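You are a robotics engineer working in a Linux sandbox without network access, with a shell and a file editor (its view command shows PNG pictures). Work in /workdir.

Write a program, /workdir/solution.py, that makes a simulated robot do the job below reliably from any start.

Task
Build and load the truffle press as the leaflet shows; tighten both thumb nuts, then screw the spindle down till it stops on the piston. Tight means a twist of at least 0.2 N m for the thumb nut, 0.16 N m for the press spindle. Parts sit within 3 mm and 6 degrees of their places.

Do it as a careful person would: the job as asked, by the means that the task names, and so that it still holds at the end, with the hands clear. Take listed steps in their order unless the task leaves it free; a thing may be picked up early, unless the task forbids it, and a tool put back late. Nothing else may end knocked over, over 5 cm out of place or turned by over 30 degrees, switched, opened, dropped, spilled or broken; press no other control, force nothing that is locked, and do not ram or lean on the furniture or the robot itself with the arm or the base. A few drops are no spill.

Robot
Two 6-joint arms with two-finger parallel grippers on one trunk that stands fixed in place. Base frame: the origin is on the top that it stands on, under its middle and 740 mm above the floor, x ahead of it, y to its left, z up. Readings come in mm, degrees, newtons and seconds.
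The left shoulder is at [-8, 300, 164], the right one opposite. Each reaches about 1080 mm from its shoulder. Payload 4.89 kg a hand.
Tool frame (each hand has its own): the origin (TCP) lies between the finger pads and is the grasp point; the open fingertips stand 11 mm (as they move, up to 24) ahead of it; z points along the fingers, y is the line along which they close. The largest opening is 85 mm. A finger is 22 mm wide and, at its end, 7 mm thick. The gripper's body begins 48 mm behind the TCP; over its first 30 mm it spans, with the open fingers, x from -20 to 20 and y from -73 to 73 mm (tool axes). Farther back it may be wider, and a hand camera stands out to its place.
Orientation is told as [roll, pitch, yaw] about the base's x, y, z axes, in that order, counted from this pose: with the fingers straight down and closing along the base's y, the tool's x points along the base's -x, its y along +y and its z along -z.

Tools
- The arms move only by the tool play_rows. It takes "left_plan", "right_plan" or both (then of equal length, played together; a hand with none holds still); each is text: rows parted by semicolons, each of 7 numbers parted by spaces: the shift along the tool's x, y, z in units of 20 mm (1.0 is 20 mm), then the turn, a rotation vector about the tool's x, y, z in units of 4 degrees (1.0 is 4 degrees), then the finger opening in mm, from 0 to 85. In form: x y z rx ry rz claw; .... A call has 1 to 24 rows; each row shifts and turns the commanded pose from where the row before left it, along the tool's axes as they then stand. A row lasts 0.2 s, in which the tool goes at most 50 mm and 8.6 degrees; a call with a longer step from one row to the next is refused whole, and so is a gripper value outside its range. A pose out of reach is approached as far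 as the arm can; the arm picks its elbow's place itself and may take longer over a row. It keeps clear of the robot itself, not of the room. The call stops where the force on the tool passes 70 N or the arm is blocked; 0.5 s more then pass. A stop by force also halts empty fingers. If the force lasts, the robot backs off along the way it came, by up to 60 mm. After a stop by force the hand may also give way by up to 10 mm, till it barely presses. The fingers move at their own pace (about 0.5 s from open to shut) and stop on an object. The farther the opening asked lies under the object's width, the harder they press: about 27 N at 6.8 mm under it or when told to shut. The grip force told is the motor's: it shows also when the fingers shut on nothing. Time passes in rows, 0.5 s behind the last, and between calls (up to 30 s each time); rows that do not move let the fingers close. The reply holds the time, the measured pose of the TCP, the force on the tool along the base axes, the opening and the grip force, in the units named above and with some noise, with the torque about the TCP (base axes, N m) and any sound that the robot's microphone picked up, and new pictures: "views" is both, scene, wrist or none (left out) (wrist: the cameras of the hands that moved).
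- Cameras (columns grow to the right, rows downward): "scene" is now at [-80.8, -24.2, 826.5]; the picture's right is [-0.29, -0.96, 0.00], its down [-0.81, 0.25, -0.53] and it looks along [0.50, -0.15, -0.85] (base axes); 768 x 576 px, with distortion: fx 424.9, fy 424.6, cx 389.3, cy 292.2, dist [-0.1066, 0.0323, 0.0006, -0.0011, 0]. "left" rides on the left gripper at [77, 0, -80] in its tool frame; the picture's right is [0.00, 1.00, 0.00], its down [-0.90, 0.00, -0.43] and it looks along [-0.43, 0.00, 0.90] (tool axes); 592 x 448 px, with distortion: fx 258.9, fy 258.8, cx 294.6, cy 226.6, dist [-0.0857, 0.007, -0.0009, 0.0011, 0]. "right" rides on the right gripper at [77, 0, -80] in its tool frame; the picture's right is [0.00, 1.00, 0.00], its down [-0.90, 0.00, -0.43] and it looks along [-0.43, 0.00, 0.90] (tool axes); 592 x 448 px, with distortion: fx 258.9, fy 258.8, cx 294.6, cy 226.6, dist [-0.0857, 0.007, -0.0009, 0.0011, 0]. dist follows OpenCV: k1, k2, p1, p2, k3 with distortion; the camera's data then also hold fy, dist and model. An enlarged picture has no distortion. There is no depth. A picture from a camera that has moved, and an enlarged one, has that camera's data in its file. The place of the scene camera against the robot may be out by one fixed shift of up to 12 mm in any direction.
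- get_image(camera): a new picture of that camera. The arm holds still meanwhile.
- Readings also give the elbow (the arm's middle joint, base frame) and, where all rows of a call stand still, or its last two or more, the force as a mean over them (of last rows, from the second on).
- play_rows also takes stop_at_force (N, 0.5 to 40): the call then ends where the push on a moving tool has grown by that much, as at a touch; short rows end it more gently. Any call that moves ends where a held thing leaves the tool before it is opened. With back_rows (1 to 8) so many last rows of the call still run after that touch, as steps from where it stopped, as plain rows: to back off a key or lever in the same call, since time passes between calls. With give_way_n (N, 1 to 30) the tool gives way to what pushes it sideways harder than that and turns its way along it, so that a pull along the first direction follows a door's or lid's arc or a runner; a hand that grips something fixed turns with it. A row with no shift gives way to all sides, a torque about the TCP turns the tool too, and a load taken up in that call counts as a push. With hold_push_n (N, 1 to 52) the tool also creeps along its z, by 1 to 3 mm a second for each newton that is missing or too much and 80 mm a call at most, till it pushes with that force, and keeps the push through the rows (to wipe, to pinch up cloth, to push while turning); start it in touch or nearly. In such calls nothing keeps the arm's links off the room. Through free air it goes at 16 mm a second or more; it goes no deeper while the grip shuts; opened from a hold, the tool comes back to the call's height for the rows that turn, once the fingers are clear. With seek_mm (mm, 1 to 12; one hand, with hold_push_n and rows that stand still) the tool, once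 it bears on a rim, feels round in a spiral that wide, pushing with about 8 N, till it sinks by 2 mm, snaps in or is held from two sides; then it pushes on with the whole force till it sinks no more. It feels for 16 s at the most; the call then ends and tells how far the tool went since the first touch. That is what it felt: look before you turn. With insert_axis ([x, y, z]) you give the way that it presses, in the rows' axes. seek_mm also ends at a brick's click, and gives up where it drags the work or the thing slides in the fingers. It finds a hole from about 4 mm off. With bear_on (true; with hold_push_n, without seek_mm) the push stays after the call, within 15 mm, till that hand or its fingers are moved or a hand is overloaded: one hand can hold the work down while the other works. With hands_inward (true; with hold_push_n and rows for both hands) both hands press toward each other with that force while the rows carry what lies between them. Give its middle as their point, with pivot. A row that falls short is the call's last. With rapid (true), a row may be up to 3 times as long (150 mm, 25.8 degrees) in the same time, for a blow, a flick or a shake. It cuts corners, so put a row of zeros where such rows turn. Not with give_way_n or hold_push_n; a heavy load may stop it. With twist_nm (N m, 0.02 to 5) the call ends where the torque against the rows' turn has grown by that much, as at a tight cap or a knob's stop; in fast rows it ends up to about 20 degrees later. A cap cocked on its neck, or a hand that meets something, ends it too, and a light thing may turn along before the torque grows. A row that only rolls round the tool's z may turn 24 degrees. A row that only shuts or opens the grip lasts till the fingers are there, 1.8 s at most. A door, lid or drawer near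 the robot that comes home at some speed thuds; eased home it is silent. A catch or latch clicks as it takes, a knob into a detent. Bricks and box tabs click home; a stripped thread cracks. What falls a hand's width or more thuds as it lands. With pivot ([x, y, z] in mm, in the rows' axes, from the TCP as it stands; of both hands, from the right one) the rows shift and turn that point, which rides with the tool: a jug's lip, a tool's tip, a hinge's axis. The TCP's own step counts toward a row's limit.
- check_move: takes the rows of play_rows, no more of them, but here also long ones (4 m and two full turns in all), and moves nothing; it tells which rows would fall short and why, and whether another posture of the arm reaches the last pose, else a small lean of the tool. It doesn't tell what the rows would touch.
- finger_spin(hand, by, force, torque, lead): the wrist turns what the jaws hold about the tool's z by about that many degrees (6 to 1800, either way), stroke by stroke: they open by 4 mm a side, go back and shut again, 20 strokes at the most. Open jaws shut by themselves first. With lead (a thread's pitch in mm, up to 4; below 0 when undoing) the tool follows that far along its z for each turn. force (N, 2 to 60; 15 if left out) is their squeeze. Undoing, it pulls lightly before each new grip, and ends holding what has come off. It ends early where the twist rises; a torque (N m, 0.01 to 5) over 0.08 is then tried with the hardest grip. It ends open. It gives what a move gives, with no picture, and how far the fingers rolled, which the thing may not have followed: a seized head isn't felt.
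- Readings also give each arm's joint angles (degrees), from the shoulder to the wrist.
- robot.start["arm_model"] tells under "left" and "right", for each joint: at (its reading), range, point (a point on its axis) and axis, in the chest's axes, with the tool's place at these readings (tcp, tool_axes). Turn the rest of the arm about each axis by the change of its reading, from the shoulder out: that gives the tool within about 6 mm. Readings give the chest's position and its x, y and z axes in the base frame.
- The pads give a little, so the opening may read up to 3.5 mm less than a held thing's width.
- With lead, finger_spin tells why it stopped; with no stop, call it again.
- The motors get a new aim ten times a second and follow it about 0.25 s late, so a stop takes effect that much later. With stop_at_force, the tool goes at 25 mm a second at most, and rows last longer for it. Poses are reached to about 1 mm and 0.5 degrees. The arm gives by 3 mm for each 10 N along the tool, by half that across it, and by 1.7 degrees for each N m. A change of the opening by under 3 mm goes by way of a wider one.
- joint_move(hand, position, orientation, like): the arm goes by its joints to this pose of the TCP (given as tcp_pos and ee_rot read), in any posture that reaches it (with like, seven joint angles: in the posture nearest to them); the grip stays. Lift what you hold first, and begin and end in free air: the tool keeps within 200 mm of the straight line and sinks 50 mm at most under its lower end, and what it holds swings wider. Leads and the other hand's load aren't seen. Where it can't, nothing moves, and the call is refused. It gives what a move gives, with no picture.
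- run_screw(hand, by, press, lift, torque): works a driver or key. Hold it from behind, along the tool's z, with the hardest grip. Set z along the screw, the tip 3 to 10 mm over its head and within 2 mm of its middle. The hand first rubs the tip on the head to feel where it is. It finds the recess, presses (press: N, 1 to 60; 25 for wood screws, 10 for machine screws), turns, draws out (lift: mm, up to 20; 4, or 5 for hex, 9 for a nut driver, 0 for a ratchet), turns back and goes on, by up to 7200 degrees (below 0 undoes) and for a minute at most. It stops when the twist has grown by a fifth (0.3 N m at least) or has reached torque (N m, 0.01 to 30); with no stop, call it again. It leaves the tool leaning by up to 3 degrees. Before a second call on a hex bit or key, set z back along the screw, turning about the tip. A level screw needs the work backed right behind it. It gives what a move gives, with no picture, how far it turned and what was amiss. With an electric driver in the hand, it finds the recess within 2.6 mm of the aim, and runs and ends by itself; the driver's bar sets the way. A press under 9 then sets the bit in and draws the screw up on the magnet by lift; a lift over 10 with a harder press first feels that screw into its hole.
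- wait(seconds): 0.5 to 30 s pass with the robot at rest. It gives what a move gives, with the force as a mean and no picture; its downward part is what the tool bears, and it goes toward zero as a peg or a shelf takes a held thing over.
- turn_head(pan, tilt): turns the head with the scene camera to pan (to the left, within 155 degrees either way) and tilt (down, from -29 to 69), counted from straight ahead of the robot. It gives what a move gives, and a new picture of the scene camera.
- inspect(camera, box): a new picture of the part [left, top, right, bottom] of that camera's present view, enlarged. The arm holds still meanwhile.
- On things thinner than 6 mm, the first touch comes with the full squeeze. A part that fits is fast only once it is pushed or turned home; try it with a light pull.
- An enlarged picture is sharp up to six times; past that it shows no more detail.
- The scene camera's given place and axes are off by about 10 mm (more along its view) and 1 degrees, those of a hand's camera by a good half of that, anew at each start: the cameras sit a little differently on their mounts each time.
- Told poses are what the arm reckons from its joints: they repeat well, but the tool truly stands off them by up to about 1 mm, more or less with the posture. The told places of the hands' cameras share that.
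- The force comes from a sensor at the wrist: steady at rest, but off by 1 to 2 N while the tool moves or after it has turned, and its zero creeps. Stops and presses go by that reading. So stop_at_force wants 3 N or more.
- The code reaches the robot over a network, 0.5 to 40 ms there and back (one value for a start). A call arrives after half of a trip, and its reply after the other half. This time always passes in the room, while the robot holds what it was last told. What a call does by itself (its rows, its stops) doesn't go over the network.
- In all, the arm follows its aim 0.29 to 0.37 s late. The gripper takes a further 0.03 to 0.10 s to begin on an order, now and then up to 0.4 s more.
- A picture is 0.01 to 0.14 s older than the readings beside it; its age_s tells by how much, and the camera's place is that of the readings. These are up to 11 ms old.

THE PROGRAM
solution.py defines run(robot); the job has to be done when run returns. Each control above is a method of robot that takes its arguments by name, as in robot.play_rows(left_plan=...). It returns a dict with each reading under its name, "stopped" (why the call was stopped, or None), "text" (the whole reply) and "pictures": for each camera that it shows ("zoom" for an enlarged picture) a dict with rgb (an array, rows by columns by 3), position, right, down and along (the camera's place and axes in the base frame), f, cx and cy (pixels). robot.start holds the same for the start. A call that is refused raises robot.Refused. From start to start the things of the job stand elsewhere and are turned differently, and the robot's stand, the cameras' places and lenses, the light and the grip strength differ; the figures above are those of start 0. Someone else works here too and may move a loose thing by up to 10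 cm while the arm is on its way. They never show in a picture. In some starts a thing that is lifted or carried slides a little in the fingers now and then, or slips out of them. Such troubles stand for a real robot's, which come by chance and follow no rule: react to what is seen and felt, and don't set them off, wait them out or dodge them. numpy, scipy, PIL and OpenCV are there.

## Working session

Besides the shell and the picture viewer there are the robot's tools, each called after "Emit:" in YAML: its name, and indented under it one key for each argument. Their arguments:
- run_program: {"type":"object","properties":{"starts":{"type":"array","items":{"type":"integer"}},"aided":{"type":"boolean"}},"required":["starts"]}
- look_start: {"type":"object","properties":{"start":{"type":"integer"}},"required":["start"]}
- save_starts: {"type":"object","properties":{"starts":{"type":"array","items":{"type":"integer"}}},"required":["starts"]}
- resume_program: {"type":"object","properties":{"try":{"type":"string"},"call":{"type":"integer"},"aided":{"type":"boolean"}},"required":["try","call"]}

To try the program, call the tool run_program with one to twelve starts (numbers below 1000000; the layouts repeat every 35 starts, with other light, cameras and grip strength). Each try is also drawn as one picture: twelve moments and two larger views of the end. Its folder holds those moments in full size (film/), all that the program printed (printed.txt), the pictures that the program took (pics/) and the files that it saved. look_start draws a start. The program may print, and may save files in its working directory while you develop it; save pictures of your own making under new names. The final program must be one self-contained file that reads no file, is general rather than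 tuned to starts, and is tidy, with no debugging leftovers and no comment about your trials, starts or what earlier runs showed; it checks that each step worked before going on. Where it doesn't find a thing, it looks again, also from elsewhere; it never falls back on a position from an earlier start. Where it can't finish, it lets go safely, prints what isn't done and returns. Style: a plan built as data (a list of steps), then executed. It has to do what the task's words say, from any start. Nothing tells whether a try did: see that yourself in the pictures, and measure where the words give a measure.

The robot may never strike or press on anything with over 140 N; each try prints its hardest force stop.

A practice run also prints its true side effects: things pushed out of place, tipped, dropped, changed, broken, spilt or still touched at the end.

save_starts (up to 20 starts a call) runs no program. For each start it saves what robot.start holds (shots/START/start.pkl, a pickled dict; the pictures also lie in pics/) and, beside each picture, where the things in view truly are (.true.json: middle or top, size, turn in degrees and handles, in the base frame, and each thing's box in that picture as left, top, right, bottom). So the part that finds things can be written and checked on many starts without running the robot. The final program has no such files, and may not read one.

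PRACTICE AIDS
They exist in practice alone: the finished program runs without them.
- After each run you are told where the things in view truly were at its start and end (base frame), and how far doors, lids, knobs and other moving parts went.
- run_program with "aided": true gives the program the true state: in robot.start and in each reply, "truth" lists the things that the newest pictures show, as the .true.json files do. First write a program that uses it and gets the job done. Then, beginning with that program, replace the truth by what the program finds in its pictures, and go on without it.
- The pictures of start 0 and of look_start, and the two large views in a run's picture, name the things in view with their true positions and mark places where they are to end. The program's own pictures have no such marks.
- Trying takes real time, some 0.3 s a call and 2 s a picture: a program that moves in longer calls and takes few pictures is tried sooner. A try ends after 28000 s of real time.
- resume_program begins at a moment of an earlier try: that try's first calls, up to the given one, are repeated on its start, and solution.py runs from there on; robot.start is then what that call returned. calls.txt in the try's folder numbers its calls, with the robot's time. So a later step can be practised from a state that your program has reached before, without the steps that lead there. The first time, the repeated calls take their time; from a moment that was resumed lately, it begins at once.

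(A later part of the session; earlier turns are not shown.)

```bash
cd /workdir; ls; wc -l dev/[0-9]*.py
```

```text
__pycache__
dev
pics
runs
shots
solution.py
start0
   96 dev/00_head.py
  191 dev/10_shapes.py
  247 dev/20_vision.py
  175 dev/22_survey.py
  159 dev/24_bench.py
   65 dev/25_reach.py
  323 dev/26_plan.py
  109 dev/30_arm.py
  409 dev/40_job.py
   37 dev/90_run.py
 1811 total
```

```bash
cd /workdir/dev; cat 00_head.py 10_shapes.py 20_vision.py
```

```text
"""Build and load the truffle press.

The right hand does the work.  Its camera finds the parts by fitting their edges, every
part is measured again in the fingers, and every fit is felt with the wrist's force sensor.
Lengths are in mm, angles in degrees, forces in N.  A pose is a 4 x 4 matrix.
"""
import copy
import itertools
from collections import namedtuple
from functools import lru_cache

import cv2
import numpy as np
from numpy.linalg import inv as inverse
from scipy import ndimage
from scipy.spatial.transform import Rotation


class Trouble(Exception):
    """A step did not work as it should."""


# ---------------------------------------------------------------- poses

UP = np.array([0.0, 0.0, 1.0])
FINGERS_DOWN = np.diag([-1.0, 1.0, -1.0, 1.0])


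def shift(x=0.0, y=0.0, z=0.0):
    pose = np.eye(4)
    pose[:3, 3] = x, y, z
    return pose


def turn(x=0.0, y=0.0, z=0.0):
    """The turn by this rotation vector."""
    pose = np.eye(4)
    pose[:3, :3] = cv2.Rodrigues(np.radians([x, y, z]))[0]
    return pose


def step(six):
    """A shift and then a turn, given as six numbers."""
    pose = turn(*six[3:])
    pose[:3, 3] = six[:3]
    return pose


def difference(a, b):
    """The six numbers of the step from pose a to pose b, in a's axes."""
    change = inverse(a) @ b
    return np.r_[change[:3, 3], Rotation.from_matrix(change[:3, :3]).as_rotvec(degrees=True)]


def apply(pose, points):
    return np.asarray(points, float) @ pose[:3, :3].T + pose[:3, 3]


def origin(pose):
    return pose[:3, 3].copy()


def heading(pose):
    return np.degrees(np.arctan2(pose[1, 0], pose[0, 0]))


def lean(pose):
    """How far the pose's z axis is off the upright."""
    return np.degrees(np.arccos(np.clip(pose[2, 2], -1, 1)))


def wrap(angle):
    return (angle + 180) % 360 - 180


def length(vectors):
    return np.linalg.norm(vectors, axis=-1)


def unit(vectors):
    return vectors / np.maximum(length(vectors), 1e-9)[..., None]


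def around(count):
    """Evenly spread level unit vectors."""
    angle = np.arange(count) * 2 * np.pi / count
    return np.c_[np.cos(angle), np.sin(angle), np.zeros(count)]


def between(a, b, most=45.0, most_turn=8.0):
    """Poses on the straight way from a to b, in steps no longer than given."""
    change = difference(a, b)
    count = int(np.ceil(max(length(change[:3]) / most, length(change[3:]) / most_turn, 1e-6)))
    return [a @ step(change * (i + 1) / count) for i in range(count)]


# ---------------------------------------------------------------- shapes

def tube(z0, z1, outer, inner=0.0, x=0.0):
    return [x, 0.0, 0.0, 0.0, outer, inner if inner else -1e3, z0, z1]


def block(z0, z1, half_x, half_y, x=0.0, y=0.0):
    return [x, y, half_x, half_y, 0.0, -1e3, z0, z1]


def ring(z, radius, x=0.0, fillet=0.0):
    """Edge elements (point, tangent, fillet radius) along a level circle."""
    out = around(max(16, int(radius * 3)))
    return rounded(radius * out + [x, 0, z], np.cross(UP, out), fillet)


def line(a, b, fillet=0.0):
    """Edge elements along a line; with a fillet, the outline of a rod round that line."""
    a, b = np.array(a, float), np.array(b, float)
    points = np.linspace(a, b, max(3, int(length(b - a) / 2.5)))
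    return rounded(points, np.tile(unit(b - a), (len(points), 1)), fillet)


def rounded(points, tangents, fillet):
    sides = (fillet, -fillet) if fillet else (0.0,)
    return np.vstack([np.c_[points, tangents, np.full(len(points), side)] for side in sides])


def rectangle(z, half_x, half_y, fillet=0.0):
    return np.vstack([line((-half_x + 3, s * half_y, z), (half_x - 3, s * half_y, z), fillet) for s in (-1, 1)]
                     + [line((s * half_x, -half_y + 3, z), (s * half_x, half_y - 3, z), fillet) for s in (-1, 1)])


def contours(x, y, half_x, half_y, outer, inner, z0, z1):
    """All edges of one solid."""
    if not outer:
        return np.vstack([rectangle(z, half_x, half_y) for z in (z0, z1)]) + [x, y, 0, 0, 0, 0, 0]
    rims = [ring(z, radius, x) for z in (z0, z1) for radius in (outer, inner) if radius > 0]
    return np.vstack(rims + [line((x, y, z0), (x, y, z1), outer)] * int(z1 - z0 > 8))


class Shape:
    """Upright solids for collisions and hiding, and the edges that show best from above and from below."""

    def __init__(self, solids, edges=(), colour=None, underside=()):
        self.solids, self.colour = np.array(solids, float), colour
        self.contours = np.vstack([contours(*solid) for solid in self.solids])
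        self.edges, self.underside = (np.vstack(some) if len(some) else self.contours for some in (edges, underside))
        self.height = self.solids[:, 7].max()
        self.pieces = [self.surface(*solid) for solid in self.solids]
        self.skin = np.vstack(self.pieces)
        self.middle = (self.skin.min(0) + self.skin.max(0)) / 2
        self.radius = length(self.skin - self.middle).max()
        self.belly = shift(z=self.solids[self.solids[:, 4].argmax(), 6:].mean())
        self.bore = self.solids[self.solids[:, 7].argmax(), 5]

    @staticmethod
    def surface(x, y, half_x, half_y, outer, inner, z0, z1, spacing=7.0):
        def spread(a, b):
            return np.linspace(a, b, int(np.ceil((b - a) / spacing)) + 1)
        if outer:
            rim = outer * around(max(8, int(6.3 * outer / spacing)))[:, :2]
            lid = np.vstack([r * around(8)[:, :2] for r in spread(max(inner, 0), outer)[:-1]])
        else:
            lid = np.array(list(itertools.product(spread(-half_x, half_x), spread(-half_y, half_y))))
            rim = lid[(np.abs(lid) > np.array([half_x, half_y]) - 1e-6).any(1)]
        layers = [(rim, z) for z in spread(z0, z1)] + [(lid, z0), (lid, z1)]
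        return np.vstack([np.c_[flat + [x, y], np.full(len(flat), z)] for flat, z in layers])

    def distance(self, points):
        """Signed distance of points, given in the shape's own frame."""
        x, y, half_x, half_y, outer, inner, z0, z1 = self.solids.T
        dx, dy = np.abs(points[..., :1] - x) - half_x, np.abs(points[..., 1:2] - y) - half_y
        out = np.hypot(np.maximum(dx, 0), np.maximum(dy, 0))
        side = np.maximum(out + np.minimum(np.maximum(dx, dy), 0) - outer, inner - out)
        end = np.maximum(z0 - points[..., 2:], points[..., 2:] - z1)
        return (np.hypot(np.maximum(side, 0), np.maximum(end, 0)) + np.minimum(np.maximum(side, end), 0)).min(-1)


class Thing:
    """A shape at a pose.  It is `seated` once it is part of the press."""

    def __init__(self, shape, pose, kind=None):
        self.shape, self.pose, self.kind, self.seated = shape, pose, kind, False

    @property
    def middle(self):
        return apply(self.pose, self.shape.middle)

    @property
    def skin(self):
        return apply(self.pose, self.shape.skin)

    def at(self, pose):
        return Thing(self.shape, pose, self.kind)

    def distance(self, points):
        return self.shape.distance(apply(inverse(self.pose), points))


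def standing(thing):
    return lean(thing.pose) < 20


def on_its_side(thing):
    return 20 <= lean(thing.pose) < 160


def turned_over(thing):
    return thing.at(thing.pose @ shift(z=thing.shape.height) @ turn(x=180))


POSTS = (-52.0, 52.0)

# Colours as log(red / green), log(blue / green) and log(green), each less that of the table's wood.
COLOURS = {"wood": (0, 0, 0), "green": (-0.55, 0.16, 0), "steel": (-0.21, 0.28, 0.4), "white": (-0.21, 0.26, 0.7),
           "brass": (-0.04, -0.26, 0), "brown": (0.02, 0.19, -0.55), "black": (-0.2, 0.25, -0.9),
           "beech": (0.01, -0.07, 0.1)}

SHAPES = {
    "frame": Shape(
        [block(0, 16, 80, 50), tube(16, 20, 35, 29.5)]
        + [tube(z0, z1, r, x=x) for x in POSTS for z0, z1, r in ((16, 56, 9), (56, 166, 6), (166, 190, 3))],
        [ring(20, 35), ring(20, 31), ring(16.4, 29), rectangle(13.5, 77.5, 47.5, 2.5)]
        + [ring(z, r, x) for x in POSTS for z, r in ((55.5, 8.7), (165.2, 5.8), (190, 2.2))], "green"),
    "cup": Shape(
        [tube(0, 26, 28, 25), tube(0, 4, 28)], [ring(26, 28), ring(26, 24.9), ring(4, 24.9)], "steel",
        [ring(0, 27), ring(1, 28)]),
    "holder": Shape(
        [tube(0, 18, 31, 26), tube(0, 4, 31, 19)] + [tube(0, 14, 12, 6.5, x) for x in POSTS]
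        + [block(0, 14, 7, 6, x) for x in (-36, 36)],
        [ring(18, 31), ring(18, 27.3), ring(4, 18.9)] + [ring(14, r, x) for x in POSTS for r in (12, 6.5)], "steel"),
    "die": Shape(
        [tube(0, 4, 25, 11), tube(0, 16, 16.5, 13.4)], [ring(16, 13.4), ring(16, 16.5), ring(4, 25)], "brass",
        [ring(0, 11), ring(0, 24), ring(1, 25)]),
    "barrel": Shape(
        [tube(0, 80, 25, 21)], [ring(80, 25), ring(80, 22.4), ring(78.5, 21)], "steel",
        [ring(1.2, 25), ring(0, 23.8), ring(0, 21)]),
    "roll": Shape(
        [tube(0, 58, 17.1), tube(4, 53.6, 19.3)],
        [ring(58, 17.1), ring(53.6, 19.5), ring(4, 19.4), line((0, 0, 4), (0, 0, 53), 19.5)], "brown"),
    "piston": Shape(
        [tube(0, 12, 20.4), tube(0, 24, 11)], [ring(24, 11), ring(12, 20.4), ring(2.8, 20.4)], "white",
        [ring(0, 17.8), ring(2.8, 20.4), ring(12, 20.4)]),
    "crossbar": Shape(
        [tube(0, 14, 15, 6.5)] + [tube(0, 14, 12, 3.4, x) for x in POSTS] + [block(0, 14, 16, 8, x) for x in (-28, 28)],
        [ring(14, 15), ring(14, 7.9), ring(12.5, 6.5)] + [ring(14, r, x) for x in POSTS for r in (12, 3.4)]
        + [line((s * 16, y, 13.5), (s * 40, y, 13.5)) for s in (-1, 1) for y in (-7.8, 7.8)], "green",
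        [ring(0, 15), ring(0, 6.5)] + [ring(z, r, x) for x in POSTS for z, r in ((0, 12), (0, 4.4), (1, 3.4))]
        + [line((s * 16, y, 0.5), (s * 40, y, 0.5)) for s in (-1, 1) for y in (-7.8, 7.8)]),
    "nut": Shape(
        [tube(5, 16, 13.8, 3.2), tube(0, 5, 9, 3.2)], [ring(16, 3.2), ring(16, 11.7), ring(13.7, 13.6)], "brass",
        [ring(0, 7.1), ring(0, 4.2), ring(0.9, 3.3), ring(4, 11.7), ring(6.3, 13.6)]),
    "spindle": Shape(
        [tube(0, 72, 6), tube(72, 78, 9.8), tube(78, 95, 23.6)],
        [ring(95, 21), ring(93, 23.2), ring(80.5, 23.2), ring(78, 21), ring(72, 9.8),
         line((0, 0, 81), (0, 0, 93), 23.4), line((0, 0, 72), (0, 0, 78), 9.8), line((0, 0, 5), (0, 0, 70), 5.4)], "black"),
    "stand": Shape([block(0, 4, 26, 26), tube(0, 40, 16, 6.5)], [ring(40, 16), ring(40, 6.5)], "beech"),
}
SHAPES["spindle"].contours = SHAPES["spindle"].underside = SHAPES["spindle"].edges
LONG = ("frame", "holder", "crossbar")

FOOT = np.array([60.0, -420.0, 0.0])
ROBOT_FEET = [Thing(Shape([tube(-20, 160, radius)]), shift(*place)) for place, radius in ((FOOT, 75), ((0, 0, 0), 50))]


def tip_ahead(opening):
    """How far the fingertips stand ahead of the TCP."""
    return np.interp(opening, (0, 20, 40, 60, 72, 85), (23.7, 23.6, 22.0, 18.7, 15.6, 11.0))


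def hand(tool, opening):
    return Thing(gripper(round(opening)), tool)


@lru_cache(maxsize=None)
def gripper(opening):
    """The hand with its camera, in the tool frame, for an opening in whole mm."""
    tip, half = tip_ahead(opening), opening / 2
    knuckle = np.interp(opening, (0, 40, 85), (59, 65, 73))
    solids = [block(-98, -47, 20, 42), tube(-200, -98, 38), block(-120, -78, 12, 14, x=-41),
              block(-115, -79, 17, 14, x=80), block(-122, -97, 16, 8, x=52)]
    for side in (-1, 1):
        for z0, z1, half_x, y0, y1 in ((tip - 37, tip, 11, half, half + 7),
                                       (tip - 40, tip - 6, 11, half, half + 14),
                                       (tip - 62, tip - 39, 19, max(half - 10, 0), min(half + 36, knuckle)),
                                       (-100, tip - 60, 19, 20, knuckle)):
            solids.append(block(z0, z1, half_x, (y1 - y0) / 2, y=side * (y0 + y1) / 2))
    return Shape(solids)


# ---------------------------------------------------------------- seeing

class Camera:
    """A camera: its told place on what carries it, and the step from there to its true one."""

    def __init__(self, picture, carrier):
        self.mount = inverse(carrier) @ told_pose(picture)
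        self.error, self.calibrated = np.zeros(6), False


def told_pose(picture):
    left, _, right = np.linalg.svd(np.array([picture["right"], picture["down"], picture["along"]]).T)
    pose = shift(*picture["position"])
    pose[:3, :3] = left @ right
    return pose


class View:
    """One picture, with the pose of what carried the camera and the robot's parts that are in the way."""

    def __init__(self, picture, camera, carrier, in_the_way=()):
        self.camera, self.told, self.in_the_way = camera, carrier @ camera.mount, list(in_the_way)
        self.focal = np.array([picture["f"], picture.get("fy", picture["f"])])
        self.centre = np.array([picture["cx"], picture["cy"]])
        self.distortion = picture.get("dist")
        self.rgb = picture["rgb"]
        self.size = np.array(self.rgb.shape[1::-1])
        gain = np.float32(110.0 / max(np.median(self.rgb.mean(2)), 50.0))
        self.image = cv2.GaussianBlur(self.rgb * gain, (0, 0), 0.7)
        self.tones = np.sqrt(440 * (self.image + 6))
        self.fields = {}

    @property
    def pose(self):
        return self.told @ step(self.camera.error)

    def project(self, points, pose=None):
        local = apply(inverse(self.pose if pose is None else pose), points)
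        depth = np.maximum(local[..., 2], 1.0)
        x, y = local[..., 0] / depth, local[..., 1] / depth
        if self.distortion is not None:
            k1, k2, p1, p2 = self.distortion[:4]
            r2 = np.minimum(x * x + y * y, 3.5)
            radial = 1 + r2 * (k1 + r2 * k2)
            x, y = (x * radial + 2 * p1 * x * y + p2 * (r2 + 2 * x * x),
                    y * radial + 2 * p2 * x * y + p1 * (r2 + 2 * y * y))
        return np.stack([x, y], -1) * self.focal + self.centre

    def inside(self, pixels, margin=3.0):
        return ((pixels > margin) & (pixels < self.size - 1 - margin)).all(-1)

    def scale(self, point):
        """Millimetres per pixel at that point."""
        return max(apply(inverse(self.pose), point)[2], 1.0) / self.focal[0]

    def field(self, blur):
        """Edge direction at each pixel as a doubled angle, of length near 1 on a clear edge."""
        blur = max(0.7, 2 ** (round(2 * np.log2(blur)) / 2))
        if blur not in self.fields:
            self.fields[blur] = edge_field(self.tones, blur)
        return self.fields[blur]


def sample(image, pixels, method=cv2.INTER_LINEAR):
    """Values of the image at an array (rows, columns, 2) of places."""
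    return cv2.remap(image, pixels.astype(np.float32), None, method, borderMode=cv2.BORDER_REPLICATE)


def edge_field(image, blur):
    fine = max(0.5, blur / 2)
    smooth = cv2.GaussianBlur(image, (0, 0), fine)
    gx, gy = (cv2.Sobel(smooth, cv2.CV_32F, *order, scale=np.hypot(fine, 0.9) / 8) for order in ((1, 0), (0, 1)))
    xx, xy, yy = ((a * b).sum(2) for a, b in ((gx, gx), (gx, gy), (gy, gy)))
    tensor = cv2.GaussianBlur(np.dstack([xx - yy, 2 * xy, xx + yy]), (0, 0), blur * 0.7)
    return tensor[..., :2] / (tensor[..., 2:] + 60.0)


def hidden(points, eye, things):
    """Which points are hidden from the eye by any of the things."""
    rays = eye - points
    far = length(rays)
    rays = rays / far[:, None]
    blocked = np.zeros(len(points), bool)
    for thing in things:
        towards = thing.middle - points
        along = (towards * rays).sum(1)
        half = np.sqrt(np.maximum(thing.shape.radius ** 2 - (towards ** 2).sum(1) + along ** 2, 0))
        first, last = np.maximum(along - half, 0.5), np.minimum(along + half, far - 25)
        test = np.flatnonzero((last > first) & ~blocked)
        depths = first[test, None] + (last - first)[test, None] * np.linspace(0, 1, 36) ** 1.4
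        blocked[test] = (thing.distance(points[test, None] + depths[..., None] * rays[test, None]) < -0.8).any(1)
    return blocked


def facing_edges(thing, eye):
    """Points and tangents, in the thing's own frame, of its edges and outlines as seen from the eye."""
    shape, eye = thing.shape, apply(inverse(thing.pose), eye)
    edges = shape.edges if standing(thing) else shape.contours if on_its_side(thing) else shape.underside
    points, tangents, fillets = edges[:, :3], edges[:, 3:6], edges[:, 6]
    points = points + fillets[:, None] * unit(np.cross(tangents, eye - points))
    rays = unit(eye - points)
    keep = (shape.distance(points) > -0.9) & (length(np.cross(tangents, rays)) > 0.25)
    keep &= (fillets == 0) | (shape.distance(points - 6 * rays) > -0.8)
    return points[keep], tangents[keep]


def outline(view, thing, others=()):
    """Those of the thing's edges that lie in the picture and are hidden by nothing."""
    points, tangents = facing_edges(thing, origin(view.pose))
    placed = apply(thing.pose, points)
    keep = view.inside(view.project(placed))
    keep[keep] = ~hidden(placed[keep], origin(view.pose), [thing, *view.in_the_way, *others])
    return points[keep], tangents[keep]


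def image_normals(view, points, tangents):
    pixels = view.project(points)
    along = unit(view.project(points + 0.2 * tangents) - pixels)
    return pixels, np.stack([-along[..., 1], along[..., 0]], -1)


def thinned(rows, most):
    return rows[np.linspace(0, len(rows) - 1, min(most, len(rows))).astype(int)]


def search(view, thing, spans, spacing, others=(), about=None):
    """The thing at that pose, on a grid round its present one, at which the view shows its edges best.

    The spans are the grid's six half-widths in the axes of `about` (by default its own, at its middle).
    """
    about = thing.pose @ shift(*thing.shape.middle) if about is None else about
    points, tangents = (thinned(rows, 120) for rows in outline(view, thing, others))
    if len(points) < 12:
        return thing
    turn_spacing = np.degrees(spacing / length(apply(thing.pose, points) - origin(about)).max())
    grid = np.array(list(itertools.product(*(np.arange(-int(span / gap), int(span / gap) + 1) * gap
                                             for span, gap in zip(spans, [spacing] * 3 + [turn_spacing] * 3)))))
    steps = np.tile(np.eye(4), (len(grid), 1, 1))
    steps[:, :3, :3], steps[:, :3, 3] = Rotation.from_rotvec(grid[:, 3:], degrees=True).as_matrix(), grid[:, :3]
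    poses = about @ steps @ inverse(about) @ thing.pose
    scores = []
    for batch in np.array_split(poses, len(poses) // 2000 + 1):
        turned = batch[:, :3, :3].transpose(0, 2, 1)
        pixels, normals = image_normals(view, points @ turned + batch[:, None, :3, 3], tangents @ turned)
        field = sample(view.field(0.6 * spacing / view.scale(thing.middle)), pixels)
        x, y = normals[..., 0], normals[..., 1]
        scores.append(((field[..., 0] * (x * x - y * y) + field[..., 1] * 2 * x * y) * view.inside(pixels)).mean(1))
    return thing.at(poses[np.concatenate(scores).argmax()])


Marks = namedtuple("Marks", "view points normals pixels scale weights")


def trace(view, points, tangents, pose, reach):
    """Finds the picture's edge near each expected one, within `reach` mm."""
    scale = view.scale(apply(pose, points.mean(0)))
    pixels, normals = image_normals(view, apply(pose, points), tangents @ pose[:3, :3].T)
    width = max(reach / scale, 1.6)
    gap = max(0.5, width / 16)
    offsets = np.arange(-np.ceil(width / gap) - 2, np.ceil(width / gap) + 3) * gap
    along = np.stack([normals[:, 1], -normals[:, 0]], -1)
    profile = np.mean([sample(view.tones, (pixels + side * along)[:, None] + offsets[:, None] * normals[:, None],
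                              cv2.INTER_CUBIC) for side in (-1.0, 0.0, 1.0)], 0)
    slope = length(profile[:, 2:] - profile[:, :-2]) / (2 * gap)
    before, here, after = slope[:, :-2], slope[:, 1:-1], slope[:, 2:]
    offsets = offsets[2:-2]
    merit = np.sqrt(here) * (here >= before) * (here >= after) * np.exp(-0.7 * (offsets / width) ** 2)
    best = np.arange(len(points)), merit.argmax(1)
    bend = np.minimum(before[best] - 2 * here[best] + after[best], -1e-6)
    found = offsets[best[1]] + gap * np.clip(0.5 * (before[best] - after[best]) / bend, -0.5, 0.5)
    weights = (merit[best] > 0) * here[best] ** 2 / (here[best] ** 2 + 30.0)
    return Marks(view, points, normals, pixels + found[:, None] * normals, scale, weights)


def misses(marks, pose, camera_pose=None):
    """How far, in mm, the shape's edges at this pose lie from the traced ones."""
    return ((marks.view.project(apply(pose, marks.points), camera_pose) - marks.pixels) * marks.normals).sum(1) * marks.scale


def solve(residuals, start, spread, weights, noise, rounds=4):
    """Robust least squares; `spread` tells how far each unknown may be from zero (0: fixed)."""
    values, free = np.array(start, float), np.flatnonzero(spread)
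    prior = np.diag(1 / np.asarray(spread, float)[free] ** 2)
    base = residuals(values)
    slopes = np.array([(residuals(values + 1e-3 * np.eye(len(values))[i]) - base) / 1e-3 for i in free]).T
    for _ in range(rounds):
        now = residuals(values)
        weighted = slopes.T * (weights / (noise ** 2 + now ** 2))
        values[free] -= np.linalg.solve(weighted @ slopes + prior, weighted @ now + prior @ values[free])
    return values


Fit = namedtuple("Fit", "pose support marks")


def fit(views, thing, spread, others=(), about=None, start=None, reaches=(1.4, 0.8, 0.5)):
    """Draws the thing on to the edges in the views, beginning at the pose `start`.

    `spread` is how far it may be from its present pose, as six numbers in the axes of `about`.
    The support is the share of its visible edges that the views show where they should be.
    """
    about = thing.pose @ shift(*thing.shape.middle) if about is None else about
    start, own = thing.pose if start is None else start, inverse(about) @ thing.pose
    values = difference(about, start @ inverse(own)) * (np.asarray(spread) > 0)
    outlines = [(view, *outline(view, thing.at(start), others)) for view in views]
    outlines = [entry for entry in outlines if len(entry[1]) >= 12]
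    if not outlines:
        return Fit(start, 0.0, [])
    for reach in reaches:
        marks = [trace(*entry, about @ step(values) @ own, reach) for entry in outlines]
        noise = np.concatenate([np.full(len(m.points), np.hypot(reach / 4, m.scale / 4)) for m in marks])
        weights = np.concatenate([m.weights for m in marks])
        values = solve(lambda v: np.concatenate([misses(m, about @ step(v) @ own) for m in marks]),
                       values, spread, weights / 4, noise)
    pose = about @ step(values) @ own
    close = np.concatenate([np.abs(misses(m, pose)) < 0.35 + 0.4 * m.scale for m in marks])
    return Fit(pose, float((weights * close).mean()), marks)


def locate(view, thing, leeway, others=(), about=None):
    """The better of two fits: from near the thing's pose, and from the best pose within the leeway."""
    starts = (search(view, near, np.minimum(leeway, (1.7, 1.7, 1.7, 3, 3, 2)), 0.8, others, about)
              for near in (thing, search(view, thing, leeway, 1.6, others, about)))
    fits = [fit([view], thing, leeway, others, about, start.pose) for start in starts]
    return max(fits, key=lambda found: found.support)


def calibrate(camera, sightings):
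    """Finds the camera's error from (pose, marks) of upright things, each seen from several sides."""
    def placed(values, i):
        x, y, angle = values[6 + 3 * i:9 + 3 * i]
        return sightings[i][0] @ step([x, y, 0, 0, 0, angle])

    def residuals(values):
        error = step(values[:6])
        return np.concatenate([misses(m, placed(values, i), m.view.told @ error)
                               for i, (_, marks) in enumerate(sightings) for m in marks])
    every = [m for _, marks in sightings for m in marks]
    noise = np.concatenate([np.full(len(m.points), np.hypot(0.25, m.scale / 4)) for m in every])
    values = np.r_[camera.error, np.zeros(3 * len(sightings))]
    for looseness in (12, 4, 1):
        values = solve(residuals, values, [6, 6, 12, 0.6, 0.6, 0.6] + [20, 20, 10] * len(sightings),
                       np.concatenate([m.weights for m in every]) / 8, noise * looseness)
    camera.error = values[:6]
    return [placed(values, i) for i in range(len(sightings))]
```

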